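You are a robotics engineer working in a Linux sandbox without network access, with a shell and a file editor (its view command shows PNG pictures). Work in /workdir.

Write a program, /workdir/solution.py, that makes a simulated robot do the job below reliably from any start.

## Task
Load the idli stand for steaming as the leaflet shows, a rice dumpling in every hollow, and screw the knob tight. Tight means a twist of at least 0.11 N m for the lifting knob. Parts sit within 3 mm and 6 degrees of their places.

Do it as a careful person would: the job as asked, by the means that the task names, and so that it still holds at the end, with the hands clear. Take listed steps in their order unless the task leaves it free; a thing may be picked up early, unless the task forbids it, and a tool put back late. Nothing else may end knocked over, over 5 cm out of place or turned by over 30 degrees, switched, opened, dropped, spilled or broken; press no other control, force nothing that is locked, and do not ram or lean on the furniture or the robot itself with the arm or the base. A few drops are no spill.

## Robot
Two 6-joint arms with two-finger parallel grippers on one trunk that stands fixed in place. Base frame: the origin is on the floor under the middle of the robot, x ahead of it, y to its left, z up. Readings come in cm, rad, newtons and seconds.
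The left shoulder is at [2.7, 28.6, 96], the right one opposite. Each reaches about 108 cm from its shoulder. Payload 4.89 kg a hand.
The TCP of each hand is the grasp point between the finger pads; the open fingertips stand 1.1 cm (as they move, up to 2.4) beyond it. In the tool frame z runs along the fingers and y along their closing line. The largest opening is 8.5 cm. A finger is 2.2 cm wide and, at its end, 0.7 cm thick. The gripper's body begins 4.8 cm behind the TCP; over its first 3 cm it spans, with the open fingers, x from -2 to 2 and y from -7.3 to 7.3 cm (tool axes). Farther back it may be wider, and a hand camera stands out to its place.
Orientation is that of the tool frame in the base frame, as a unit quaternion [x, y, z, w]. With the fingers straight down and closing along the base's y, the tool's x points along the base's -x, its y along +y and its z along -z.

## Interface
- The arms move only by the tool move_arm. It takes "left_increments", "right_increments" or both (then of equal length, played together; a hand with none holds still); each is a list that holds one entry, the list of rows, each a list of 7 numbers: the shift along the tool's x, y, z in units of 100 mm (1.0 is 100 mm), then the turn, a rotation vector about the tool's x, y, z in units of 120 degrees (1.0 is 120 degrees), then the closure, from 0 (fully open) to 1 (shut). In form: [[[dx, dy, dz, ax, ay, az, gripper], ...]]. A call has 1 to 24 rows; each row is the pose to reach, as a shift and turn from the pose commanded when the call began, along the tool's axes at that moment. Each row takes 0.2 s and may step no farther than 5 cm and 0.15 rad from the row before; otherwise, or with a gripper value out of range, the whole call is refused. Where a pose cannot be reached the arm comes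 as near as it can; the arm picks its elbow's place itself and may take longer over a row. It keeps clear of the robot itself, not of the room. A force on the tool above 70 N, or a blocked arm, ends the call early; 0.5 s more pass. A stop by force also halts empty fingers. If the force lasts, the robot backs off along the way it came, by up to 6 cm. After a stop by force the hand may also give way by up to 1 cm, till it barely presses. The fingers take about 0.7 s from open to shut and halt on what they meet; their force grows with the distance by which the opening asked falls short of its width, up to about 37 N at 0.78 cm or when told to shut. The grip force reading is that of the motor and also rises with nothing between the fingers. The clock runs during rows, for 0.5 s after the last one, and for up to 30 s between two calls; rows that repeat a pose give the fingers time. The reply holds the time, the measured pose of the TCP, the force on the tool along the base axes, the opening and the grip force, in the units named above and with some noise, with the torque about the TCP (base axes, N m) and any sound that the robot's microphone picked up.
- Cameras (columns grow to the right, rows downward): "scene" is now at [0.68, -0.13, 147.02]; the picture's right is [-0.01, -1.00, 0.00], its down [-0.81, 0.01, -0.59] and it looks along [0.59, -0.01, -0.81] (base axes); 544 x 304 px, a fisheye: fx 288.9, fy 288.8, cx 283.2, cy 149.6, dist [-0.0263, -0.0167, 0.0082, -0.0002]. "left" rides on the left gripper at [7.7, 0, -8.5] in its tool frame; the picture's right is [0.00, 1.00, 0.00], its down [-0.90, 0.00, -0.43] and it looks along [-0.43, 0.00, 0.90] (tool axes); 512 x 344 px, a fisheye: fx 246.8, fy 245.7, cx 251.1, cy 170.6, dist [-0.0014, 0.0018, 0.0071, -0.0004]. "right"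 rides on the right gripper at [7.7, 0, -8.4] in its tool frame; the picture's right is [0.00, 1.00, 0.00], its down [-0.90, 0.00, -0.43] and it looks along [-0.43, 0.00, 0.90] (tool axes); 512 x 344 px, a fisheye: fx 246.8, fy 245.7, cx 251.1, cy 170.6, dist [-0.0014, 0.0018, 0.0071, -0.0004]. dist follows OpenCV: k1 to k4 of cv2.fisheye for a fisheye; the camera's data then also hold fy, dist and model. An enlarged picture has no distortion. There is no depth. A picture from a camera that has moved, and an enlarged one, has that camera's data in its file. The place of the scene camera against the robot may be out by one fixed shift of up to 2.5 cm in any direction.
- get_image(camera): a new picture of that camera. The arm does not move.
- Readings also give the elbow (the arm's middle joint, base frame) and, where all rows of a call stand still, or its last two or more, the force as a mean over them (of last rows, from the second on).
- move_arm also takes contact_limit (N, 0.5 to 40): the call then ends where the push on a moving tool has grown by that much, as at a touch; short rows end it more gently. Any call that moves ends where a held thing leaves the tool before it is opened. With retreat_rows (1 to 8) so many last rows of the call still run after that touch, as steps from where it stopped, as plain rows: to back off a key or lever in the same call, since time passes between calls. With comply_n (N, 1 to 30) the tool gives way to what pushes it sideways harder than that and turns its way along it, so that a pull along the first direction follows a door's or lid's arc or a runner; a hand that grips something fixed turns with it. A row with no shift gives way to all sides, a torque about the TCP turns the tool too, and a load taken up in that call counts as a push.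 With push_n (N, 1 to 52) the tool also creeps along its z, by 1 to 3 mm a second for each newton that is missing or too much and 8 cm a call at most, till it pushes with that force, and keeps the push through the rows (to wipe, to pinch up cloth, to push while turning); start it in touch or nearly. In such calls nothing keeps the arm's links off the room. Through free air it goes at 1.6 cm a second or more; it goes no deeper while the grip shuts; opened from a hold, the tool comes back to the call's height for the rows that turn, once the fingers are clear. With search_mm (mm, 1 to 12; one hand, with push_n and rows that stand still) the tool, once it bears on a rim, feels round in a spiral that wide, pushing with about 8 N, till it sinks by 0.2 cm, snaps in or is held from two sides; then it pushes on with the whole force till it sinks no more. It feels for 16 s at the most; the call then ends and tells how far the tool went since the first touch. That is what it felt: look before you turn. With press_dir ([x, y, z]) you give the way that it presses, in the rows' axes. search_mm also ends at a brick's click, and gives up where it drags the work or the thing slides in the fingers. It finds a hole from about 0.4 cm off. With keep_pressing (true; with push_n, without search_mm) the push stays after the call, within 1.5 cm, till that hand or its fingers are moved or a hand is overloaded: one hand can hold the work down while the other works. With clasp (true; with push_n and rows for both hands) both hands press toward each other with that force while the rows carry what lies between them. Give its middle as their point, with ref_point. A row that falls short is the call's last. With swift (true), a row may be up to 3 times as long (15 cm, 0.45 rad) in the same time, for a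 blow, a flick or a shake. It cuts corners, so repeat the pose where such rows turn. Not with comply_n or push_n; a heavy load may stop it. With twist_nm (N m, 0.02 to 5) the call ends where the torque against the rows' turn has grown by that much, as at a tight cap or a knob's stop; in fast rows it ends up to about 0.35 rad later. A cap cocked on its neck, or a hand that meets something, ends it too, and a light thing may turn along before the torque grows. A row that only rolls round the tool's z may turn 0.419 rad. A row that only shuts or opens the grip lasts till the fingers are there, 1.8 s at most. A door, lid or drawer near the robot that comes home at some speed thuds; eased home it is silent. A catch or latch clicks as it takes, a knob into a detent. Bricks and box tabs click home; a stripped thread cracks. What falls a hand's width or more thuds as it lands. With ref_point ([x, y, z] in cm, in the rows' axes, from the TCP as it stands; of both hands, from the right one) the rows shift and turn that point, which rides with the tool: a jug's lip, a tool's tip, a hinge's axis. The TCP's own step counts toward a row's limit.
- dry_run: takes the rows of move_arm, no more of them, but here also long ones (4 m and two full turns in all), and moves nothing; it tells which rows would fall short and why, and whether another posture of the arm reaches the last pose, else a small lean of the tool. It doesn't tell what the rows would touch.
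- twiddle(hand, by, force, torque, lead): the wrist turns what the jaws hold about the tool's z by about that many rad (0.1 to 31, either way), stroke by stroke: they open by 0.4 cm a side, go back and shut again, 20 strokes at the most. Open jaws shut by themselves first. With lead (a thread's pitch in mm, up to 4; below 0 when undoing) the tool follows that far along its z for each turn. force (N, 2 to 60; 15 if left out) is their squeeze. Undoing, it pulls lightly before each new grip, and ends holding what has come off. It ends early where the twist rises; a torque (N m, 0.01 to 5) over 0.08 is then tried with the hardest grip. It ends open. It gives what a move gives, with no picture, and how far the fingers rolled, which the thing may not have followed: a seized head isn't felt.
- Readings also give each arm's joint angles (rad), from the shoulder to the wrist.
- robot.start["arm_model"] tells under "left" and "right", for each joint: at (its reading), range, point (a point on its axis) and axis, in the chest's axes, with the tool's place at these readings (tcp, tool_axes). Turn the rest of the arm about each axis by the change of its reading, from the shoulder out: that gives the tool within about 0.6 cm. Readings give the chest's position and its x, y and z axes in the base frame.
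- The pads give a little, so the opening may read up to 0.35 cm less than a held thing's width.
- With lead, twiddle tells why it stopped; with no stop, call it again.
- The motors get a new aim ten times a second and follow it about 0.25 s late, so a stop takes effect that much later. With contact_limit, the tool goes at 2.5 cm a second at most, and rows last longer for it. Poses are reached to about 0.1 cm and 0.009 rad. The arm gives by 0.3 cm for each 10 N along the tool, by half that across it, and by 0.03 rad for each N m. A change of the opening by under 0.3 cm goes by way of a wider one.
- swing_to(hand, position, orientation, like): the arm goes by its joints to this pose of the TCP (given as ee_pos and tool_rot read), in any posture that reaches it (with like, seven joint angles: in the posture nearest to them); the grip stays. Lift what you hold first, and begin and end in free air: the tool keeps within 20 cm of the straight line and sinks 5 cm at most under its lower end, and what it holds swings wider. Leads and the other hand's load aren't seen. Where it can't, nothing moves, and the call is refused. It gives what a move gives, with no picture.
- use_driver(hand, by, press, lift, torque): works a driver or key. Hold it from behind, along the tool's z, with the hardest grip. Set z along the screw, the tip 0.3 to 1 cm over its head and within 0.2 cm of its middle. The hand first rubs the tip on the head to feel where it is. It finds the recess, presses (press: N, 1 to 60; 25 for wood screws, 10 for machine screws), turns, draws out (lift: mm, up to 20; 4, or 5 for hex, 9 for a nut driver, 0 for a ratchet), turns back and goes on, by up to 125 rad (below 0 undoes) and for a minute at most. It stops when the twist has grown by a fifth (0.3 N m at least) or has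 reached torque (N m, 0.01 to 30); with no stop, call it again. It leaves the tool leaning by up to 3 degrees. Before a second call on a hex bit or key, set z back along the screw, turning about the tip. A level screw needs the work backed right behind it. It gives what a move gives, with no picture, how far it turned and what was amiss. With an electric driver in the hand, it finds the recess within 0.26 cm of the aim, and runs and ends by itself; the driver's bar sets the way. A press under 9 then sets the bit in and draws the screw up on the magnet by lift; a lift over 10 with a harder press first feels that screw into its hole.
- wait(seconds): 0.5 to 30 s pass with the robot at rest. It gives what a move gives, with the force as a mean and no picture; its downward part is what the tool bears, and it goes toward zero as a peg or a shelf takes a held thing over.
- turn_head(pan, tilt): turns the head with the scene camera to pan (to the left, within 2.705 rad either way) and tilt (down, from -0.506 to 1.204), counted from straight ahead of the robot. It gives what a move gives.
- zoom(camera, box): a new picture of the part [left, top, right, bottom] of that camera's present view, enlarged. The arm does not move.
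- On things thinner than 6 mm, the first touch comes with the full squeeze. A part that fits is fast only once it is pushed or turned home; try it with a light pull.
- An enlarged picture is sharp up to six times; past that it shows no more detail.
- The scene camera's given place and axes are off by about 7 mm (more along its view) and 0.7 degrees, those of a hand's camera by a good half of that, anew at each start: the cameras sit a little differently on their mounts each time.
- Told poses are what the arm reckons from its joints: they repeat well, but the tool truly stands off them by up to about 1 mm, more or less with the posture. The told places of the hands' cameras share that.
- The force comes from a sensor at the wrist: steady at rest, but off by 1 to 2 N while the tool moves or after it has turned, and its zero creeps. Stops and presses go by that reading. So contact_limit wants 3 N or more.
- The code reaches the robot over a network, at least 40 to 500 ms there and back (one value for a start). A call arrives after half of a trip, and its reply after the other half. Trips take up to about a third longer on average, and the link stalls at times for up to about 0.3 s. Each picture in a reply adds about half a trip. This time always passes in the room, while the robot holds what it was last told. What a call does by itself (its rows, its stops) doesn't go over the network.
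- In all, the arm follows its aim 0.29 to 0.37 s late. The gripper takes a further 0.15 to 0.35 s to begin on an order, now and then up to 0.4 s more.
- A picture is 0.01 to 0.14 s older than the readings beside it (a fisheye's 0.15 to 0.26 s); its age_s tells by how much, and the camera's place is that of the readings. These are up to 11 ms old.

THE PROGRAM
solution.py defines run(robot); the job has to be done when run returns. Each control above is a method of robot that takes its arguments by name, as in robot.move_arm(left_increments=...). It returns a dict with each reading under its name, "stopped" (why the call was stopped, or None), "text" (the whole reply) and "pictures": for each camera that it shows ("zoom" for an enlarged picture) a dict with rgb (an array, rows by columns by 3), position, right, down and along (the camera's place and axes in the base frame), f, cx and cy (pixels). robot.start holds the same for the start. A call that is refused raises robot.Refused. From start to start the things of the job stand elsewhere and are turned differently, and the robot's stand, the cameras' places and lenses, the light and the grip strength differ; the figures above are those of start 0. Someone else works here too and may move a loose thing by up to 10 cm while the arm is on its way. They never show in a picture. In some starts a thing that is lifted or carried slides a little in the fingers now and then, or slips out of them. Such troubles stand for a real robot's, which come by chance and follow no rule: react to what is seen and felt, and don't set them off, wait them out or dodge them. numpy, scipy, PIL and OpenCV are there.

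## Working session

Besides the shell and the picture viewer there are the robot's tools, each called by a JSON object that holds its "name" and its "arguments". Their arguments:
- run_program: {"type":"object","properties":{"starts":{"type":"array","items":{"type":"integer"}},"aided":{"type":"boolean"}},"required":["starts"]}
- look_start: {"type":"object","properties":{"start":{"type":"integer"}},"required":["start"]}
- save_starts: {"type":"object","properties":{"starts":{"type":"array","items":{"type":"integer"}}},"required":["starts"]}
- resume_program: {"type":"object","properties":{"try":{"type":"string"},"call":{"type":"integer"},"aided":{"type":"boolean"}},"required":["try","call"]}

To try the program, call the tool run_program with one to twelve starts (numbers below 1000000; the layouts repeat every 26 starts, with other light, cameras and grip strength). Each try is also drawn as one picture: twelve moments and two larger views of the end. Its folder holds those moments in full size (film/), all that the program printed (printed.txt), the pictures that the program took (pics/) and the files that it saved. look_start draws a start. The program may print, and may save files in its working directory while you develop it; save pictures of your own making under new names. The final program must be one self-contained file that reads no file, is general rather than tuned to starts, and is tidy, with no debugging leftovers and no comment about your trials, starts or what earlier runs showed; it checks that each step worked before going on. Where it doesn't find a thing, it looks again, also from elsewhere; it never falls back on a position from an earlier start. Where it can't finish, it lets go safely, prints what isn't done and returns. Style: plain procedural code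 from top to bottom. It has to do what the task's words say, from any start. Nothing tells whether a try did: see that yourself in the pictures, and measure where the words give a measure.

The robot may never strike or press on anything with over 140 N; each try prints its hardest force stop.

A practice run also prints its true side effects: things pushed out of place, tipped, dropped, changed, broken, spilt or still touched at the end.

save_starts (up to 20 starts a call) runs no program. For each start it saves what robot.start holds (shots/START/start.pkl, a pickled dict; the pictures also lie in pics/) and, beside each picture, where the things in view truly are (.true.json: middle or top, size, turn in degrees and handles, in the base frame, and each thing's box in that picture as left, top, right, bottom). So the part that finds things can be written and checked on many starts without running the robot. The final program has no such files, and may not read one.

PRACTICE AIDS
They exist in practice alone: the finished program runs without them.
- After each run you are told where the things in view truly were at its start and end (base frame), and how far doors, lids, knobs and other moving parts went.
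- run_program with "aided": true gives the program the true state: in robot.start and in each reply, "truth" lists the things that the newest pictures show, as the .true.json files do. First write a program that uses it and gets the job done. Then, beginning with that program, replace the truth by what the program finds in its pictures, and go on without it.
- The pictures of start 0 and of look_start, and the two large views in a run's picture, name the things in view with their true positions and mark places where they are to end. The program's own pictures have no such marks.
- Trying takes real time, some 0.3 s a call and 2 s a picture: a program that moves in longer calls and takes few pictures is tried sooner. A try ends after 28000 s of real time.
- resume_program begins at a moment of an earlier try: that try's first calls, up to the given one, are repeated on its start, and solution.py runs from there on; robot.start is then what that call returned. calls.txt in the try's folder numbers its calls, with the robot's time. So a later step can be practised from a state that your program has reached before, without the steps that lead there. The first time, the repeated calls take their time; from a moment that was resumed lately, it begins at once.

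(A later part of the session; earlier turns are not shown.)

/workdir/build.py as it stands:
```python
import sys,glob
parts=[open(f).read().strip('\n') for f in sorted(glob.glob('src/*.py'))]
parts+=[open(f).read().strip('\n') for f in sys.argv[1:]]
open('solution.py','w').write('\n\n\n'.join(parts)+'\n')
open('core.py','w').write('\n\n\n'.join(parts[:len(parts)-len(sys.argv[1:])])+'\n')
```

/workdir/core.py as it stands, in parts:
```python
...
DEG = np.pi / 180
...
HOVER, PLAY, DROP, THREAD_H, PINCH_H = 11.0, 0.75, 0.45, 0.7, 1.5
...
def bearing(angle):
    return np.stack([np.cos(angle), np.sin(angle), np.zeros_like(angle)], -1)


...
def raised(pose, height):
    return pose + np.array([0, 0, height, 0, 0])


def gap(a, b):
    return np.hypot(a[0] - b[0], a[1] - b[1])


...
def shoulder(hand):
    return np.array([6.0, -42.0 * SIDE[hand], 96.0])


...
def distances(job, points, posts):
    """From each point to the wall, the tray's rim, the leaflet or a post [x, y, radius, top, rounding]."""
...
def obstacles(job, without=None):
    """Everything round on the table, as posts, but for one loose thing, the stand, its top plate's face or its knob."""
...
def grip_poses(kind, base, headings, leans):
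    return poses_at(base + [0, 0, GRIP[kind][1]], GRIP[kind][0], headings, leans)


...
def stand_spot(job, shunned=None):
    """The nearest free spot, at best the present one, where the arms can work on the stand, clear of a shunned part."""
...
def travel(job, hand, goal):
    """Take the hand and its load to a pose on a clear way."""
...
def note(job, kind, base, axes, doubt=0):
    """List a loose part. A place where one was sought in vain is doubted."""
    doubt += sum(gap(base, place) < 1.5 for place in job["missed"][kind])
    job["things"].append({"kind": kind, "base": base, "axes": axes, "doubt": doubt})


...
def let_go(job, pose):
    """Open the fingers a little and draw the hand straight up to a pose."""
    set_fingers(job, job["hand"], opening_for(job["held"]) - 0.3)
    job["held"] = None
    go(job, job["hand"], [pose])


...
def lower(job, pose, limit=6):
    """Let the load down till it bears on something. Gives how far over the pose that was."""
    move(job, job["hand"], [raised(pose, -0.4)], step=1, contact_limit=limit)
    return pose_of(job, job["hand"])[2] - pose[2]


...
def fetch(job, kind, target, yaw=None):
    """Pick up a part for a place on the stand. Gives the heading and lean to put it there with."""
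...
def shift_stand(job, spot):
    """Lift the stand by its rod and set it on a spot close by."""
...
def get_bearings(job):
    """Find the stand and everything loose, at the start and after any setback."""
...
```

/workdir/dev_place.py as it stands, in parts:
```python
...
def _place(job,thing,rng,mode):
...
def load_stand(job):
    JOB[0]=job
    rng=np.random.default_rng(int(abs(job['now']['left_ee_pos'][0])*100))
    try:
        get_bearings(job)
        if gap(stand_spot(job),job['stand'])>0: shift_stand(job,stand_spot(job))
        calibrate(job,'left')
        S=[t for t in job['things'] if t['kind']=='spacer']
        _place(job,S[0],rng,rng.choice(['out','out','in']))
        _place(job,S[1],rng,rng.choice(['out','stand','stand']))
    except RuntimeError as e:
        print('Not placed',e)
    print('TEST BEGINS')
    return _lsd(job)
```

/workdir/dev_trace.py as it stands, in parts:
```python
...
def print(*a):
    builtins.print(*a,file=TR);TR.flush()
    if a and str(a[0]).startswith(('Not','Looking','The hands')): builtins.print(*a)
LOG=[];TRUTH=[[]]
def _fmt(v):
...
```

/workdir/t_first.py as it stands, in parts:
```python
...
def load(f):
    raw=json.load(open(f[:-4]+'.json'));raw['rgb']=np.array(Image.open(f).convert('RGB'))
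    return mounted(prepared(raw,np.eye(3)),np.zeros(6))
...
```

{"name": "run_program", "arguments": {"starts": [72,73,74,75], "aided": true}}

```text
start 72: the program ran to its end; ended at 166 s after 86 calls; force stops 0; side effects: none; picture: runs/040_start72/film.png
truly, at the start (base frame, cm): stand foot middle [87.8, -3.9, 81.5], turned -179.0 degrees; idli plate middle [71.1, 1.1, 75.4], turned -96.0 degrees; rice dumpling middle [67.0, -20.2, 75.7], turned 62.0 degrees; rice dumpling middle [62.6, -55.7, 75.7], turned 6.0 degrees; rice dumpling middle [90.5, -53.9, 75.7], turned -89.0 degrees; brass spacer middle [97.3, -4.9, 74.9], turned -84.0 degrees; idli plate middle [68.4, 26.9, 75.4], turned 94.0 degrees; rice dumpling middle [90.1, -19.2, 75.7], turned -134.0 degrees; rice dumpling middle [108.3, -46.1, 75.7], turned -109.0 degrees; rice dumpling middle [66.4, -27.9, 75.7], turned 30.0 degrees; brass spacer middle [89.7, -43.9, 74.9], turned -99.0 degrees; idli plate middle [89.6, 17.9, 75.4], turned -96.0 degrees; rice dumpling middle [76.4, -16.8, 75.7], turned 179.0 degrees; rice dumpling middle [81.7, -55.4, 75.7], turned 93.0 degrees; rice dumpling middle [94.8, -28.1, 75.7], turned 174.0 degrees; lifting knob middle [96.8, -42.3, 75.7], turned -149.0 degrees
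truly, at the end (base frame, cm): stand foot middle [86.0, -8.1, 81.5], turned -179.0 degrees; idli plate middle [71.1, 1.1, 75.4], turned -96.0 degrees; rice dumpling middle [67.0, -20.2, 75.7], turned 62.0 degrees; rice dumpling middle [62.6, -55.7, 75.7], turned 6.0 degrees; rice dumpling middle [90.5, -53.9, 75.7], turned -89.0 degrees; brass spacer middle [66.1, 11.0, 75.0], turned -150.0 degrees; idli plate middle [68.4, 26.9, 75.4], turned 94.0 degrees; rice dumpling middle [90.1, -19.2, 75.7], turned -134.0 degrees; rice dumpling middle [108.3, -46.1, 75.7], turned -109.0 degrees; rice dumpling middle [66.4, -27.9, 75.7], turned 30.0 degrees; brass spacer middle [89.7, -43.9, 74.9], turned -99.0 degrees; idli plate middle [89.6, 17.9, 75.4], turned -96.0 degrees; rice dumpling middle [76.4, -16.8, 75.7], turned 179.0 degrees; rice dumpling middle [81.7, -55.4, 75.7], turned 93.0 degrees; rice dumpling middle [94.8, -28.1, 75.7], turned 174.0 degrees; lifting knob middle [96.8, -42.3, 75.7], turned -149.0 degrees
):
  File "solution.py", line 1573, in run
    try: _run(ROBOT[0])
         ~~~~^^^^^^^^^^
  File "solution.py", line 1478, in run
    trouble = load_stand(job)
  File "solution.py", line 1571, in ls
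    return _ls(job)
  File "solution.py", line 1627, in load_stand
    _place(job,S[0],rng,rng.choice(['out','out','in']))
    ~~~~~~^^^^^^^^^^^^^^^^^^^^^^^^^^^^^^^^^^^^^^^^^^^^^
  File "solution.py", line 1604, in _place
    tr=[t for e in LOG for t in e['truth'] if 'tray' in t['name']][-1]
       ~~~~~~~~~~~~~~~~~~~~~~~~~~~~~~~~~~~~~~~~~~~~~~~~~~~~~~~~~~~^^^^
IndexError: list index out of range

start 73: the program ran to its end; ended at 1119 s after 516 calls; force stops 0; side effects: none; picture: runs/040_start73/film.png
truly, at the start (base frame, cm): stand foot middle [85.1, -17.8, 81.5], turned -83.0 degrees; idli plate middle [72.6, 1.2, 75.4], turned -123.0 degrees; rice dumpling middle [72.4, -47.9, 76.1], turned -164.0 degrees; rice dumpling middle [70.3, -26.6, 75.7], turned 1.0 degrees; rice dumpling middle [87.2, -32.0, 75.7], turned 7.0 degrees; brass spacer middle [63.9, -20.4, 74.9], turned 75.0 degrees; idli plate middle [69.5, 28.2, 75.4], turned 42.0 degrees; rice dumpling middle [95.0, -31.0, 75.7], turned 134.0 degrees; rice dumpling middle [87.0, -59.5, 75.7], turned -128.0 degrees; rice dumpling middle [94.5, -57.5, 75.7], turned -97.0 degrees; brass spacer middle [91.1, -45.8, 74.9], turned -150.0 degrees; idli plate middle [101.5, 19.8, 75.4], turned -31.0 degrees; rice dumpling middle [95.1, -4.5, 75.7], turned -114.0 degrees; rice dumpling middle [73.3, -17.5, 75.7], turned -89.0 degrees; rice dumpling middle [73.3, -38.0, 76.1], turned -65.0 degrees; lifting knob middle [68.0, -59.2, 75.7], turned -161.0 degrees
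truly, at the end (base frame, cm): stand foot middle [88.7, -14.6, 81.5], turned -83.0 degrees; idli plate middle [88.6, -14.6, 77.0], turned 167.0 degrees; rice dumpling middle [89.7, -10.4, 87.0], turned -112.0 degrees; idli plate middle [88.7, -14.6, 86.4], turned 46.0 degrees; rice dumpling middle [84.3, -15.7, 77.6], turned 145.0 degrees; rice dumpling middle [84.6, -15.8, 87.0], turned -101.0 degrees; rice dumpling middle [91.9, -17.8, 87.0], turned -72.0 degrees; brass spacer middle [88.7, -14.5, 79.3], turned 33.0 degrees; idli plate middle [88.6, -14.6, 81.7], turned -73.0 degrees; rice dumpling middle [84.3, -15.8, 82.3], turned -48.0 degrees; lifting knob middle [88.7, -14.6, 89.5], turned -153.0 degrees
Looking again, as the spacer is not where it was seen.

start 74: the program ran to its end; ended at 938 s after 348 calls; force stops 0; side effects: none; picture: runs/040_start74/film.png
truly, at the start (base frame, cm): stand foot middle [87.8, 6.0, 81.5], turned 178.0 degrees; idli plate middle [69.9, 7.4, 75.4], turned -90.0 degrees; rice dumpling middle [75.4, -54.7, 75.7], turned -12.0 degrees; rice dumpling middle [78.1, -15.0, 75.7], turned -129.0 degrees; rice dumpling middle [68.6, -51.9, 75.7], turned 166.0 degrees; brass spacer middle [99.2, -51.3, 74.9], turned 24.0 degrees; idli plate middle [71.8, 33.9, 75.4], turned -99.0 degrees; rice dumpling middle [93.8, -26.9, 75.7], turned 50.0 degrees; rice dumpling middle [86.7, -18.4, 75.7], turned 3.0 degrees; rice dumpling middle [94.3, -20.4, 75.7], turned -46.0 degrees; brass spacer middle [78.4, -23.0, 74.9], turned 120.0 degrees; idli plate middle [94.3, 31.9, 75.4], turned -166.0 degrees; rice dumpling middle [95.3, -43.8, 75.7], turned -81.0 degrees; rice dumpling middle [93.6, -51.9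, 75.7], turned -40.0 degrees; rice dumpling middle [95.3, -35.0, 75.7], turned 31.0 degrees; lifting knob middle [104.5, -43.8, 75.7], turned -56.0 degrees
truly, at the end (base frame, cm): stand foot middle [84.7, -4.5, 81.5], turned -152.0 degrees; idli plate middle [84.7, -4.4, 77.0], turned -65.0 degrees; rice dumpling middle [80.7, -6.2, 87.0], turned 22.0 degrees; rice dumpling middle [85.0, 0.0, 77.6], turned -171.0 degrees; rice dumpling middle [84.9, 0.1, 87.0], turned -136.0 degrees; idli plate middle [84.7, -4.5, 86.4], turned -65.0 degrees; rice dumpling middle [88.1, -6.9, 77.6], turned 77.0 degrees; rice dumpling middle [80.6, -6.2, 77.6], turned -26.0 degrees; idli plate middle [84.7, -4.5, 81.7], turned 175.0 degrees; rice dumpling middle [80.8, -6.4, 82.3], turned -55.0 degrees; rice dumpling middle [88.2, -7.0, 87.0], turned -25.0 degrees; lifting knob middle [84.7, -4.5, 89.5], turned -58.0 degrees
Not placed the stand is not seen where it was

start 75: the program ran to its end; ended at 175 s after 85 calls; force stops 0; side effects: none; picture: runs/040_start75/film.png
truly, at the start (base frame, cm): stand foot middle [89.9, -14.0, 81.5], turned 136.0 degrees; idli plate middle [68.1, -2.7, 75.4], turned -67.0 degrees; rice dumpling middle [65.5, -17.6, 75.7], turned 135.0 degrees; rice dumpling middle [95.2, -40.8, 75.7], turned -118.0 degrees; rice dumpling middle [79.6, -58.4, 75.7], turned -120.0 degrees; brass spacer middle [93.9, -35.6, 74.9], turned 77.0 degrees; idli plate middle [73.4, 22.0, 75.4], turned -100.0 degrees; rice dumpling middle [77.4, -20.7, 75.7], turned 97.0 degrees; rice dumpling middle [70.7, -26.7, 75.7], turned 46.0 degrees; rice dumpling middle [94.3, -55.3, 75.7], turned 175.0 degrees; brass spacer middle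 [103.0, -46.5, 74.9], turned 45.0 degrees; idli plate middle [100.7, 20.6, 75.4], turned -3.0 degrees; rice dumpling middle [92.9, -30.8, 75.7], turned 179.0 degrees; rice dumpling middle [66.9, -36.4, 76.1], turned -28.0 degrees; rice dumpling middle [87.7, -37.7, 75.7], turned -63.0 degrees; lifting knob middle [73.5, -62.0, 75.7], turned -109.0 degrees
truly, at the end (base frame, cm): stand foot middle [88.6, -14.5, 81.5], turned 136.0 degrees; idli plate middle [68.1, -2.7, 75.4], turned -67.0 degrees; rice dumpling middle [65.5, -17.6, 75.7], turned 135.0 degrees; rice dumpling middle [95.2, -40.8, 75.7], turned -118.0 degrees; rice dumpling middle [79.6, -58.4, 75.7], turned -120.0 degrees; brass spacer middle [93.9, -35.6, 74.9], turned 77.0 degrees; idli plate middle [73.4, 22.0, 75.4], turned -100.0 degrees; rice dumpling middle [77.4, -20.7, 75.7], turned 97.0 degrees; rice dumpling middle [70.7, -26.7, 75.7], turned 46.0 degrees; rice dumpling middle [94.3, -55.3, 75.7], turned 175.0 degrees; brass spacer middle [74.9, -43.0, 75.4], turned 60.0 degrees; idli plate middle [100.7, 20.6, 75.4], turned -3.0 degrees; rice dumpling middle [92.9, -30.8, 75.7], turned 179.0 degrees; rice dumpling middle [66.9, -36.4, 76.1], turned -28.0 degrees; rice dumpling middle [87.7, -37.7, 75.7], turned -63.0 degrees; lifting knob middle [73.5, -62.0, 75.7], turned -109.0 degrees
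):
  File "solution.py", line 1573, in run
    try: _run(ROBOT[0])
         ~~~~^^^^^^^^^^
  File "solution.py", line 1478, in run
    trouble = load_stand(job)
  File "solution.py", line 1571, in ls
    return _ls(job)
  File "solution.py", line 1627, in load_stand
    _place(job,S[0],rng,rng.choice(['out','out','in']))
    ~~~~~~^^^^^^^^^^^^^^^^^^^^^^^^^^^^^^^^^^^^^^^^^^^^^
  File "solution.py", line 1604, in _place
    tr=[t for e in LOG for t in e['truth'] if 'tray' in t['name']][-1]
       ~~~~~~~~~~~~~~~~~~~~~~~~~~~~~~~~~~~~~~~~~~~~~~~~~~~~~~~~~~~^^^^
IndexError: list index out of range
```

```bash
cd /workdir && grep -nE "PLACE|TEST|plan_righting|TRUE|shift_stand|stand_up|Looking|take_hold .* spacer|SOUND" runs/040_start73/trace.txt | cut -c1-200; for s in 73 74; do grep -A1 -E "twist_after|twiddle" runs/040_start$s/trace.txt | grep -v '^--' | cut -c1-150 | tail -46 | paste - - | sed 's/  */ /g'; done
```

```text
14:   TRUE ([63.9, -20.4, 74.9], 0, 75.0) est [ 63.85 -20.3   74.  ] [0. 0. 1.]
15:  98.1 #56 take_hold right spacer [62.2 -20.5 76.60 h6 l45] -> None
20:   TRUE ([66.0, -12.0, 75.0], 90, 104.0) est [ 65.9  -11.85  74.  ] [0.95 0.31 0.  ]
21:PLACE out [ 75.96 -53.23  74.  ] stand [ 85.   -17.83  74.  ]
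22: 136.9 #76 take_hold right spacer [66.1 -12.3 77.96 h-72 l5] -> None
27:   TRUE ([91.1, -45.8, 74.9], 0, -150.0) est [ 90.95 -45.8   74.  ] [0. 0. 1.]
28: 174.6 #95 take_hold right spacer [89.4 -45.5 76.60 h-12 l45] -> None
33:   TRUE ([65.8, -11.7, 75.0], 90, -75.0) est [ 65.6 -11.6  74. ] [-0.95 -0.31  0.  ]
34:PLACE stand [ 78.54 -21.99  74.  ] stand [ 85.   -17.83  74.  ]
35: 213.4 #115 take_hold right spacer [65.8 -12.1 77.96 h-72 l5] -> None
38:TEST BEGINS
92:Looking again, as the spacer is not where it was seen.
115:   TRUE ([76.1, -53.1, 75.0], 90, -164.0) est [ 76.1  -53.05  74.  ] [-0.21  0.98  0.  ]
116:   plan_righting -3.25 right [77.2 -52.8 76.74 h12 l-30] [66.0 -8.0 76.50 h75 l0]
117:   plan_righting 3.84 right [76.0 -53.1 78.10 h12 l20] [66.1 -7.5 77.96 h75 l5]
118:   plan_righting -45.76 left [76.4 -54.6 76.60 h-78 l-45] [64.4 11.4 76.60 h-15 l45]
119:   plan_righting -44.61 left [76.6 -52.9 77.96 h12 l5] [66.1 1.5 77.96 h-75 l5]
120: 453.0 #240 take_hold right spacer [76.0 -53.1 78.10 h12 l20] -> None
128:   TRUE ([65.9, -8.5, 75.0], 90, -106.0) est [65.78 -8.48 74.  ] [-0.95  0.31  0.  ]
129:   plan_righting 2.90 right [64.2 -8.0 76.60 h-18 l45] [67.6 -16.6 76.60 h15 l-45]
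130:   plan_righting 2.94 left [64.2 -8.0 76.60 h-18 l45] [67.6 10.6 76.60 h-15 l-45]
131: 495.1 #260 take_hold left spacer [64.2 -8.0 76.60 h-18 l45] -> None
139:   TRUE ([66.0, 11.0, 74.9], 0, -129.0) est [66.   11.15 74.  ] [0. 0. 1.]
140: 518.3 #274 stand_up [66.   11.15 74.  ] -> True
146:   TRUE ([78.7, -21.8, 75.0], 90, 64.0) est [ 78.55 -21.65  74.  ] [-0.91  0.41  0.  ]
160: 562.6 #298 shift_stand [ 88.5 -14.5  74. ] -> None
166:   TRUE ([78.7, -21.8, 75.0], 90, 64.0) est [ 78.55 -21.65  74.  ] [-0.91  0.41  0.  ]
167:   plan_righting 2.91 right [77.1 -21.0 76.60 h-24 l45] [67.6 -16.6 76.60 h15 l-45]
168:   plan_righting 2.86 left [77.1 -21.0 76.60 h-24 l45] [67.6 2.4 76.60 h15 l-45]
169: 589.5 #312 take_hold right spacer [77.1 -21.0 76.60 h-24 l45] -> None
177:   TRUE ([65.9, -17.0, 74.9], 0, 38.0) est [ 65.9 -17.   74. ] [0. 0. 1.]
178: 613.5 #326 stand_up [ 65.9 -17.   74. ] -> True
182: 626.1 #332 take_hold right spacer [65.5 -17.1 76.84 h11 l27] -> None
236: 764.8 #404 take_hold right spacer [65.7 10.9 76.84 h32 l27] -> None
 twiddle None 13.998 [88.68, -14.62, 92.17] [-0.32, 0.81, -0.09] [6.0, 2.0, 4.5]	 twiddle None 13.998 [88.72, -14.59, 92.03] [0.03, -0.16, 0.01] [-1.3, -0.1, -0.8]
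 twiddle the twist at the wrist rose to the torque asked for 9.285 [88.67, -14.57, 91.92] [0.05, 0.03, -0.01] [0.1, -0.4, 0.0]	1089.8 #495 twist_after right 0 -> 0.02
 force [-1.7, -0.7, -0.9]	1090.6 #496 twist_after right 0 -> 0.01
 force [-1.5, -0.8, -1.0]	1091.5 #497 twist_after right 0 -> 0.01
 force [-1.5, -1.1, -0.9]	1092.3 #498 twist_after right 0 -> 0.01
 force [-1.5, -0.8, -1.0]	1096.1 #501 twist_after right 0.04 -> 0.06
 force [-1.0, -2.1, 4.8]	1097.3 #502 twist_after right 0.04 -> 0.07
 force [-0.8, -1.8, 4.9]	1098.5 #503 twist_after right 0.04 -> 0.08
 force [-0.4, -1.6, 4.7]	1099.8 #504 twist_after right 0.04 -> 0.10
 force [-0.2, -1.5, 4.5]	1101.0 #505 twist_after right 0.04 -> 0.09
 force [-0.3, -1.9, 4.9]	1102.3 #506 twist_after right 0.04 -> 0.10
 force [0.2, -1.4, 5.0]	1103.5 #507 twist_after right 0.04 -> 0.11
 force [0.4, -1.1, 5.5]	1104.7 #508 twist_after right 0.04 -> 0.12
 force [0.9, -1.0, 5.6]	1106.0 #509 twist_after right 0.04 -> 0.13
 force [0.9, -0.9, 5.7]	1107.2 #510 twist_after right 0.04 -> 0.16
 force [1.0, -1.3, 5.8]	1108.5 #511 twist_after right 0.04 -> 0.18
 force [1.8, -0.7, 5.8]	1109.7 #512 twist_after right 0.04 -> 0.18
 force [0.4, -1.2, 6.0]	1110.9 #513 twist_after right 0.04 -> 0.22
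 force [1.5, -0.4, 5.0]	
 twiddle None 13.998 [84.65, -4.53, 92.17] [-0.56, 0.51, -0.05] [3.4, 3.9, 0.8]	 twiddle None 13.998 [84.71, -4.51, 92.03] [0.09, -0.12, 0.0] [-0.7, -0.9, -0.3]
 twiddle the twist at the wrist rose to the torque asked for 9.582 [84.7, -4.51, 91.96] [-0.06, 0.01, -0.02] [0.1, 0.1, -0.4]	 904.0 #329 twist_after right 0 -> 0.00
 force [-0.7, -1.1, -0.7]	 905.2 #330 twist_after right 0 -> 0.00
 force [-0.8, -1.3, -0.3]	 906.4 #331 twist_after right 0 -> 0.00
 force [-0.8, -1.4, -0.5]	 907.6 #332 twist_after right 0 -> 0.00
 force [-1.0, -1.1, -0.1]	 912.6 #335 twist_after right 0.04 -> 0.06
 force [-0.8, -1.2, 5.1]	 914.1 #336 twist_after right 0.04 -> 0.07
 force [-0.4, -0.9, 5.0]	 915.7 #337 twist_after right 0.04 -> 0.09
 force [-0.3, -0.9, 4.9]	 917.3 #338 twist_after right 0.04 -> 0.08
 force [0.1, -0.7, 5.4]	 918.9 #339 twist_after right 0.04 -> 0.11
 force [-0.2, -0.7, 5.3]	 920.5 #340 twist_after right 0.04 -> 0.12
 force [0.3, -0.6, 5.3]	 922.1 #341 twist_after right 0.04 -> 0.12
 force [0.0, -0.3, 5.8]	 923.7 #342 twist_after right 0.04 -> 0.14
 force [0.6, 0.0, 5.3]	 925.3 #343 twist_after right 0.04 -> 0.18
 force [0.4, -0.1, 5.9]	 926.9 #344 twist_after right 0.04 -> 0.17
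 force [0.4, -0.1, 5.1]	 928.5 #345 twist_after right 0.04 -> 0.21
 force [0.7, 0.0, 5.7]	
```

```bash
cd /workdir && python3 - <<'EOF'
import pickle
for s in (73,74):
    L=pickle.load(open('runs/040_start%d/log.pkl'%s,'rb'));last=None
    for e in L:
        t=[t for t in e['truth'] if t['name']=='stand foot']
        if t:
            cur=(t[0]['centre'][:2],t[0]['yaw'])
            if last is None or abs(cur[1]-last[1])>0 or abs(cur[0][0]-last[0][0])+abs(cur[0][1]-last[0][1])>.25: print(s,e['n'],e['tag'],cur);last=cur
    print({t['name'] for e in L for t in e['truth']})
EOF
python3 - <<'EOF'
s=open('/workdir/dev_place.py').read()
s=s.replace("""    tr=[t for e in LOG for t in e['truth'] if 'tray' in t['name']][-1]
""","""    tr=([dict(centre=job['tray'],yaw=job['tray'][2]/DEG)]+[t for e in LOG for t in e['truth'] if 'tray' in t['name']])[-1]
    print('TRAY',tr['centre'],tr['yaw'],np.round(job['tray'],2))
""")
s=s.replace("""    try:
        get_bearings(job)
        if gap(stand_spot(job),job['stand'])>0: shift_stand(job,stand_spot(job))
""","""    try:
        get_bearings(job)
        if gap(stand_spot(job),job['stand'])>0: shift_stand(job,stand_spot(job))
    except RuntimeError as e:
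        print('Looking',e);get_bearings(job)
    try:
""")
s=s.replace("""        _place(job,S[1],rng,rng.choice(['out','stand','stand']))
""","""        if rng.uniform()<.6: _place(job,S[1],rng,'stand')
        else:
            K=[t for t in job['things'] if t['kind']=='knob'][0]
            for _ in range(100):
                spot=job['stand']+9.8*bearing(np.array(rng.uniform(-1.3,1.3)))
                if distances(job,spot,obstacles(job,K))>3.2 and gap(spot,shoulder('right'))<98: break
            job['things']=[t for t in job['things']];g=fetch(job,'knob',spot);h=job['hand'];p=grip_poses('knob',spot,*g)[0]
            travel(job,h,raised(p,HOVER));lower(job,p);let_go(job,raised(p,HOVER));note(job,'knob',spot+[3,0,0],np.eye(3));print('PLACE knob',_fmt(spot))
""")
open('/workdir/dev_place.py','w').write(s)
EOF
python3 build.py dev_trace.py dev_place.py && python3 -c "import solution"
```

```text
73 3 first_look ([85.1, -17.8], -83.0)
73 296 inspect_stand ([88.7, -14.6], -83.0)
{'pan ring', 'leaflet', 'rice dumpling', 'brass spacer', 'idli plate', 'stand foot', 'steel tray', 'lifting knob'}
74 3 first_look ([87.8, 6.0], 178.0)
74 36 shift_stand ([94.7, -0.3], -152.0)
74 72 inspect_stand ([84.6, -4.5], -152.0)
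{'leaflet', 'rice dumpling', 'burner thimble', 'brass spacer', 'idli plate', 'stand foot', 'steel tray', 'lifting knob'}
```

{"name": "run_program", "arguments": {"starts": [72,75,76,77,78,79,80,81], "aided": true}}

```text
start 72: the program ran to its end; ended at 1456 s after 818 calls; force stops 0; side effects: none; picture: runs/041_start72/film.png
truly, at the start (base frame, cm): stand foot middle [87.8, -3.9, 81.5], turned -179.0 degrees; idli plate middle [71.1, 1.1, 75.4], turned -96.0 degrees; rice dumpling middle [67.0, -20.2, 75.7], turned 62.0 degrees; rice dumpling middle [62.6, -55.7, 75.7], turned 6.0 degrees; rice dumpling middle [90.5, -53.9, 75.7], turned -89.0 degrees; brass spacer middle [97.3, -4.9, 74.9], turned -84.0 degrees; idli plate middle [68.4, 26.9, 75.4], turned 94.0 degrees; rice dumpling middle [90.1, -19.2, 75.7], turned -134.0 degrees; rice dumpling middle [108.3, -46.1, 75.7], turned -109.0 degrees; rice dumpling middle [66.4, -27.9, 75.7], turned 30.0 degrees; brass spacer middle [89.7, -43.9, 74.9], turned -99.0 degrees; idli plate middle [89.6, 17.9, 75.4], turned -96.0 degrees; rice dumpling middle [76.4, -16.8, 75.7], turned 179.0 degrees; rice dumpling middle [81.7, -55.4, 75.7], turned 93.0 degrees; rice dumpling middle [94.8, -28.1, 75.7], turned 174.0 degrees; lifting knob middle [96.8, -42.3, 75.7], turned -149.0 degrees
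truly, at the end (base frame, cm): stand foot middle [86.1, -7.9, 81.5], turned -179.0 degrees; idli plate middle [86.0, -7.9, 77.0], turned -74.0 degrees; rice dumpling middle [81.8, -8.8, 87.0], turned 14.0 degrees; rice dumpling middle [87.3, -3.5, 87.0], turned -43.0 degrees; idli plate middle [86.1, -7.9, 86.4], turned 44.0 degrees; rice dumpling middle [81.7, -9.0, 82.3], turned -88.0 degrees; idli plate middle [86.0, -7.9, 81.7], turned -74.0 degrees; rice dumpling middle [89.1, -11.0, 87.0], turned 178.0 degrees; rice dumpling middle [81.7, -9.3, 77.6], turned -171.0 degrees
Looking again, as the spacer is not where it was seen.
Looking again, as the spacer slipped out of the fingers.
Looking again, as no knob was found where a hand can take it.
Looking again, as no knob was found where a hand can take it.
Looking again, as the knob is not where it was seen.
Looking again, as the knob is not where it was seen.
Looking again, as the knob is not where it was seen.
Looking again, as the knob is not where it was seen.
Looking again, as the knob is not where it was seen.
Not done, as no knob was found where a hand can take it. The knob is not tight, and the stand holds 3 of 3 plates, 9 of 9 dumplings, 2 of 2 spacers, 0 of 1 knobs.

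start 75: the program ran to its end; ended at 1531 s after 739 calls; force stops 0; side effects: none; picture: runs/041_start75/film.png
truly, at the start (base frame, cm): stand foot middle [89.9, -14.0, 81.5], turned 136.0 degrees; idli plate middle [68.1, -2.7, 75.4], turned -67.0 degrees; rice dumpling middle [65.5, -17.6, 75.7], turned 135.0 degrees; rice dumpling middle [95.2, -40.8, 75.7], turned -118.0 degrees; rice dumpling middle [79.6, -58.4, 75.7], turned -120.0 degrees; brass spacer middle [93.9, -35.6, 74.9], turned 77.0 degrees; idli plate middle [73.4, 22.0, 75.4], turned -100.0 degrees; rice dumpling middle [77.4, -20.7, 75.7], turned 97.0 degrees; rice dumpling middle [70.7, -26.7, 75.7], turned 46.0 degrees; rice dumpling middle [94.3, -55.3, 75.7], turned 175.0 degrees; brass spacer middle [103.0, -46.5, 74.9], turned 45.0 degrees; idli plate middle [100.7, 20.6, 75.4], turned -3.0 degrees; rice dumpling middle [92.9, -30.8, 75.7], turned 179.0 degrees; rice dumpling middle [66.9, -36.4, 76.1], turned -28.0 degrees; rice dumpling middle [87.7, -37.7, 75.7], turned -63.0 degrees; lifting knob middle [73.5, -62.0, 75.7], turned -109.0 degrees
truly, at the end (base frame, cm): stand foot middle [88.8, -14.5, 81.5], turned 135.0 degrees; idli plate middle [88.7, -14.5, 77.0], turned -74.0 degrees; rice dumpling middle [92.0, -17.9, 82.3], turned 88.0 degrees; rice dumpling middle [84.6, -16.0, 82.3], turned -99.0 degrees; rice dumpling middle [84.5, -15.8, 87.0], turned -90.0 degrees; idli plate middle [88.7, -14.6, 86.4], turned -76.0 degrees; rice dumpling middle [84.5, -15.9, 77.6], turned 51.0 degrees; rice dumpling middle [91.7, -17.8, 87.0], turned -170.0 degrees; idli plate middle [88.8, -14.6, 81.7], turned -74.0 degrees; rice dumpling middle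 [90.0, -10.4, 87.0], turned -12.0 degrees; rice dumpling middle [89.8, -10.4, 82.3], turned -90.0 degrees; lifting knob middle [95.4, -7.3, 75.7], turned -68.0 degrees
Looking again, as the spacer is not where it was seen.
Looking again, as no knob was found where a hand can take it.
Looking again, as no knob was found where a hand can take it.
Looking again, as no knob was found where a hand can take it.
Looking again, as no knob was found where a hand can take it.
Looking again, as the knob is not where it was seen.
Looking again, as no knob was found where a hand can take it.
Looking again, as no knob was found where a hand can take it.
Not done, as no knob was found where a hand can take it. The knob is not tight, and the stand holds 3 of 3 plates, 9 of 9 dumplings, 2 of 2 spacers, 0 of 1 knobs.

start 76: the program ran to its end; ended at 1156 s after 496 calls; force stops 0; side effects: none; picture: runs/041_start76/film.png
truly, at the start (base frame, cm): stand foot middle [80.8, -7.4, 81.5], turned -86.0 degrees; idli plate middle [70.2, 10.1, 75.4], turned -97.0 degrees; rice dumpling middle [95.8, -10.9, 75.7], turned 176.0 degrees; rice dumpling middle [74.7, -19.6, 75.7], turned -72.0 degrees; rice dumpling middle [96.6, -38.7, 75.7], turned -104.0 degrees; brass spacer middle [90.6, -38.0, 74.9], turned -98.0 degrees; idli plate middle [69.7, 33.9, 75.4], turned -1.0 degrees; rice dumpling middle [84.5, -43.3, 75.7], turned 149.0 degrees; rice dumpling middle [64.1, -16.0, 75.7], turned 123.0 degrees; rice dumpling middle [76.1, -33.4, 76.1], turned -90.0 degrees; brass spacer middle [85.0, -52.2, 74.9], turned 117.0 degrees; idli plate middle [90.7, 23.6, 75.4], turned -93.0 degrees; rice dumpling middle [65.9, -3.3, 75.7], turned -58.0 degrees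; rice dumpling middle [86.7, -20.5, 75.7], turned -141.0 degrees; rice dumpling middle [99.9, -27.4, 75.7], turned -72.0 degrees; lifting knob middle [95.4, -4.5, 75.7], turned 141.0 degrees
truly, at the end (base frame, cm): stand foot middle [78.0, -5.0, 81.5], turned -88.0 degrees; idli plate middle [78.0, -5.1, 77.0], turned -72.0 degrees; rice dumpling middle [79.1, -0.9, 82.3], turned 107.0 degrees; rice dumpling middle [79.0, -0.7, 77.6], turned -113.0 degrees; rice dumpling middle [81.2, -8.3, 87.0], turned -97.0 degrees; idli plate middle [78.0, -5.1, 86.4], turned -73.0 degrees; rice dumpling middle [73.7, -6.4, 87.0], turned 162.0 degrees; rice dumpling middle [73.9, -6.5, 82.3], turned -72.0 degrees; idli plate middle [78.1, -5.1, 81.7], turned -73.0 degrees; rice dumpling middle [73.8, -6.6, 77.6], turned -65.0 degrees; rice dumpling middle [79.1, -0.9, 87.0], turned -39.0 degrees; lifting knob middle [78.0, -5.0, 89.5], turned 36.0 degrees
Looking again, as the spacer is not where it was seen.
Looking again, as no knob was found where a hand can take it.

start 77: the program ran to its end; ended at 1369 s after 531 calls; force stops 0; side effects: none; picture: runs/041_start77/film.png
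truly, at the start (base frame, cm): stand foot middle [80.5, -7.2, 81.5], turned -88.0 degrees; idli plate middle [70.5, 11.2, 75.4], turned -84.0 degrees; rice dumpling middle [91.7, -10.3, 75.7], turned -78.0 degrees; rice dumpling middle [87.2, -25.9, 75.7], turned 5.0 degrees; rice dumpling middle [82.1, -39.1, 76.1], turned 81.0 degrees; brass spacer middle [107.5, -26.4, 74.9], turned -45.0 degrees; idli plate middle [70.4, 30.3, 75.4], turned -84.0 degrees; rice dumpling middle [75.3, -53.2, 75.7], turned -169.0 degrees; rice dumpling middle [67.3, -17.2, 75.7], turned 146.0 degrees; rice dumpling middle [90.8, -36.9, 75.7], turned 176.0 degrees; brass spacer middle [68.3, -53.0, 74.9], turned 21.0 degrees; idli plate middle [90.9, 16.0, 75.4], turned 84.0 degrees; rice dumpling middle [82.6, -51.9, 75.7], turned 172.0 degrees; rice dumpling middle [89.8, -19.8, 75.7], turned 60.0 degrees; rice dumpling middle [78.4, -19.7, 75.7], turned 179.0 degrees; lifting knob middle [101.4, -29.6, 75.7], turned -86.0 degrees
truly, at the end (base frame, cm): stand foot middle [80.5, -7.3, 81.5], turned -88.0 degrees; idli plate middle [80.4, -7.3, 77.0], turned -76.0 degrees; rice dumpling middle [83.5, -10.4, 82.3], turned 63.0 degrees; rice dumpling middle [82.0, -3.0, 87.0], turned 113.0 degrees; idli plate middle [80.5, -7.3, 86.4], turned -78.0 degrees; rice dumpling middle [76.1, -8.2, 87.0], turned -132.0 degrees; rice dumpling middle [76.2, -8.2, 82.3], turned -165.0 degrees; brass spacer middle [80.5, -7.3, 84.0], turned 83.0 degrees; idli plate middle [80.5, -7.3, 81.7], turned 43.0 degrees; rice dumpling middle [83.4, -10.4, 87.0], turned -177.0 degrees; rice dumpling middle [76.1, -8.2, 77.6], turned 70.0 degrees; lifting knob middle [80.5, -7.3, 89.5], turned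 158.0 degrees
Looking again, as the fingers did not get hold of the plate.
Looking again, as the spacer is not where it was seen.

start 78: the program ran to its end; ended at 1272 s after 514 calls; force stops 0; side effects: none; picture: runs/041_start78/film.png
truly, at the start (base frame, cm): stand foot middle [78.2, -12.8, 81.5], turned 0.0 degrees; idli plate middle [76.3, 6.4, 75.4], turned -96.0 degrees; rice dumpling middle [68.5, -7.2, 75.7], turned -178.0 degrees; rice dumpling middle [87.9, -57.2, 75.7], turned -89.0 degrees; rice dumpling middle [91.3, -43.6, 75.7], turned -179.0 degrees; brass spacer middle [90.1, -15.9, 74.9], turned -62.0 degrees; idli plate middle [76.8, 31.4, 75.4], turned 23.0 degrees; rice dumpling middle [96.3, -23.0, 75.7], turned 149.0 degrees; rice dumpling middle [82.4, -46.0, 76.1], turned 20.0 degrees; rice dumpling middle [66.4, -49.2, 75.7], turned 100.0 degrees; brass spacer middle [82.8, -26.2, 74.9], turned 144.0 degrees; idli plate middle [95.5, 1.0, 75.4], turned -87.0 degrees; rice dumpling middle [71.6, -41.6, 76.1], turned -178.0 degrees; rice dumpling middle [104.9, -47.5, 75.7], turned 132.0 degrees; rice dumpling middle [77.5, -57.3, 75.7], turned -102.0 degrees; lifting knob middle [101.5, -32.6, 75.7], turned -138.0 degrees
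truly, at the end (base frame, cm): stand foot middle [68.6, -23.3, 81.5], turned -10.0 degrees; idli plate middle [68.6, -23.3, 77.0], turned -76.0 degrees; rice dumpling middle [71.6, -26.5, 87.0], turned -75.0 degrees; rice dumpling middle [64.3, -24.2, 82.3], turned -175.0 degrees; idli plate middle [68.6, -23.3, 86.4], turned 42.0 degrees; rice dumpling middle [64.2, -24.3, 77.6], turned 154.0 degrees; brass spacer middle [68.7, -23.2, 79.3], turned -109.0 degrees; idli plate middle [68.6, -23.3, 81.7], turned -77.0 degrees; rice dumpling middle [64.2, -24.2, 87.0], turned 149.0 degrees; rice dumpling middle [69.9, -19.0, 87.0], turned -48.0 degrees; lifting knob middle [68.6, -23.3, 89.5], turned -154.0 degrees
Looking again, as the spacer is not where it was seen.

start 79: the program ran to its end; ended at 1301 s after 602 calls; force stops 0; side effects: none; picture: runs/041_start79/film.png
truly, at the start (base frame, cm): stand foot middle [90.1, -11.4, 81.5], turned -90.0 degrees; idli plate middle [70.1, -0.1, 75.4], turned -91.0 degrees; rice dumpling middle [63.4, -31.2, 75.7], turned 147.0 degrees; rice dumpling middle [95.8, -53.6, 75.7], turned 122.0 degrees; rice dumpling middle [73.2, -22.1, 75.7], turned 103.0 degrees; brass spacer middle [106.5, -47.0, 74.9], turned 129.0 degrees; idli plate middle [70.9, 18.3, 75.4], turned 88.0 degrees; rice dumpling middle [88.7, -44.7, 75.7], turned -94.0 degrees; rice dumpling middle [73.2, -29.4, 75.7], turned -102.0 degrees; rice dumpling middle [89.4, -30.0, 75.7], turned -151.0 degrees; brass spacer middle [61.5, -59.4, 74.9], turned 158.0 degrees; idli plate middle [88.8, 13.6, 75.4], turned -87.0 degrees; rice dumpling middle [82.4, -62.6, 75.7], turned 72.0 degrees; rice dumpling middle [86.6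, -22.4, 75.7], turned 42.0 degrees; rice dumpling middle [94.3, -23.9, 75.7], turned -103.0 degrees; lifting knob middle [75.7, -63.2, 75.7], turned 41.0 degrees
truly, at the end (base frame, cm): stand foot middle [88.6, -13.9, 81.5], turned -96.0 degrees; idli plate middle [88.6, -13.9, 77.0], turned -73.0 degrees; rice dumpling middle [84.4, -15.0, 82.3], turned 150.0 degrees; rice dumpling middle [89.9, -9.7, 87.0], turned 174.0 degrees; rice dumpling middle [84.3, -15.2, 77.6], turned 116.0 degrees; idli plate middle [88.7, -13.9, 86.4], turned 45.0 degrees; rice dumpling middle [91.7, -16.9, 87.0], turned -111.0 degrees; brass spacer middle [88.7, -13.9, 84.0], turned 163.0 degrees; idli plate middle [88.7, -13.9, 81.7], turned -74.0 degrees; rice dumpling middle [84.4, -15.0, 87.0], turned 103.0 degrees; lifting knob middle [88.6, -13.9, 89.5], turned 52.0 degrees
Looking again, as the spacer is not where it was seen.
Looking again, as the spacer slipped out of the fingers.

start 80: the program ran to its end; ended at 1157 s after 522 calls; force stops 0; side effects: none; picture: runs/041_start80/film.png
truly, at the start (base frame, cm): stand foot middle [77.1, -8.1, 81.5], turned -32.0 degrees; idli plate middle [70.1, 11.8, 75.4], turned -92.0 degrees; rice dumpling middle [86.3, 5.9, 75.7], turned 123.0 degrees; rice dumpling middle [88.6, -21.2, 75.7], turned 98.0 degrees; rice dumpling middle [61.9, -42.6, 75.7], turned 173.0 degrees; brass spacer middle [90.6, -11.7, 74.9], turned 59.0 degrees; idli plate middle [69.8, 37.5, 75.4], turned 31.0 degrees; rice dumpling middle [74.2, -20.6, 75.7], turned -41.0 degrees; rice dumpling middle [81.5, -51.4, 75.7], turned -5.0 degrees; rice dumpling middle [65.3, -53.8, 75.7], turned -75.0 degrees; brass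 spacer middle [63.7, -8.8, 74.9], turned 88.0 degrees; idli plate middle [104.6, 23.1, 75.4], turned -145.0 degrees; rice dumpling middle [103.9, -39.6, 75.7], turned -119.0 degrees; rice dumpling middle [91.8, -52.0, 75.7], turned -40.0 degrees; rice dumpling middle [62.9, -26.0, 75.7], turned 125.0 degrees; lifting knob middle [93.2, -32.2, 75.7], turned -117.0 degrees
truly, at the end (base frame, cm): stand foot middle [81.3, -5.9, 81.5], turned -33.0 degrees; idli plate middle [81.3, -5.9, 77.0], turned -74.0 degrees; rice dumpling middle [77.0, -7.1, 77.6], turned 110.0 degrees; rice dumpling middle [77.0, -7.0, 82.3], turned -160.0 degrees; brass spacer middle [81.3, -5.9, 84.0], turned -53.0 degrees; idli plate middle [81.3, -5.9, 86.4], turned 46.0 degrees; rice dumpling middle [82.4, -1.4, 87.0], turned 71.0 degrees; rice dumpling middle [76.9, -7.0, 87.0], turned -35.0 degrees; idli plate middle [81.3, -5.9, 81.7], turned 166.0 degrees; rice dumpling middle [84.4, -8.8, 82.3], turned -70.0 degrees; rice dumpling middle [84.6, -8.8, 87.0], turned -24.0 degrees; lifting knob middle [81.3, -5.9, 89.5], turned -126.0 degrees
Looking again, as the spacer is not where it was seen.

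start 81: the program ran to its end; ended at 972 s after 521 calls; force stops 0; side effects: idli spacer on the floor; picture: runs/041_start81/film.png
truly, at the start (base frame, cm): stand foot middle [78.3, -16.4, 81.5], turned -88.0 degrees; idli plate middle [70.8, 1.6, 75.4], turned -86.0 degrees; rice dumpling middle [66.2, -21.3, 75.7], turned -92.0 degrees; rice dumpling middle [72.0, -62.2, 75.7], turned 75.0 degrees; rice dumpling middle [81.5, -43.5, 76.1], turned -103.0 degrees; brass spacer middle [78.3, -60.7, 74.9], turned 31.0 degrees; idli plate middle [79.6, 23.8, 75.4], turned 50.0 degrees; rice dumpling middle [96.5, -47.4, 75.7], turned 179.0 degrees; rice dumpling middle [64.8, -62.5, 75.7], turned -29.0 degrees; rice dumpling middle [99.8, -57.4, 75.7], turned 27.0 degrees; brass spacer middle [87.9, -56.7, 74.9], turned 17.0 degrees; idli plate middle [89.3, 2.6, 75.4], turned -88.0 degrees; rice dumpling middle [94.9, -19.6, 75.7], turned -174.0 degrees; rice dumpling middle [75.9, -33.0, 75.7], turned -128.0 degrees; rice dumpling middle [64.4, -27.5, 75.7], turned 105.0 degrees; lifting knob middle [89.4, -29.2, 75.7], turned -135.0 degrees
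truly, at the end (base frame, cm): stand foot middle [78.4, -16.4, 81.5], turned -88.0 degrees; idli plate middle [78.4, -16.4, 77.0], turned -72.0 degrees; rice dumpling middle [79.2, -11.9, 77.6], turned -137.0 degrees; rice dumpling middle [72.0, -62.2, 75.7], turned 75.0 degrees; rice dumpling middle [81.6, -19.2, 82.3], turned -124.0 degrees; brass spacer middle [78.4, -16.4, 79.3], turned 84.0 degrees; idli plate middle [79.6, 23.8, 75.4], turned 50.0 degrees; rice dumpling middle [74.2, -17.7, 82.3], turned -162.0 degrees; rice dumpling middle [64.8, -62.5, 75.7], turned -29.0 degrees; rice dumpling middle [99.8, -57.4, 75.7], turned 27.0 degrees; brass spacer middle [30.6, -77.4, 1.0], turned -157.0 degrees; idli plate middle [78.4, -16.4, 81.7], turned -72.0 degrees; rice dumpling middle [74.2, -17.9, 77.6], turned -116.0 degrees; rice dumpling middle [79.3, -12.2, 82.3], turned 73.0 degrees
Looking again, as the spacer is not where it was seen.
Looking again, as the spacer slipped out of the fingers.
Looking again, as no spacer was found where a hand can take it.
Looking again, as no spacer was found where a hand can take it.
Looking again, as no spacer was found where a hand can take it.
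Looking again, as no spacer was found where a hand can take it.
Looking again, as no spacer was found where a hand can take it.
Looking again, as no spacer was found where a hand can take it.
Looking again, as no spacer was found where a hand can take it.
Not done, as no spacer was found where a hand can take it. The knob is not tight, and the stand holds 2 of 3 plates, 6 of 9 dumplings, 1 of 2 spacers, 0 of 1 knobs.
```

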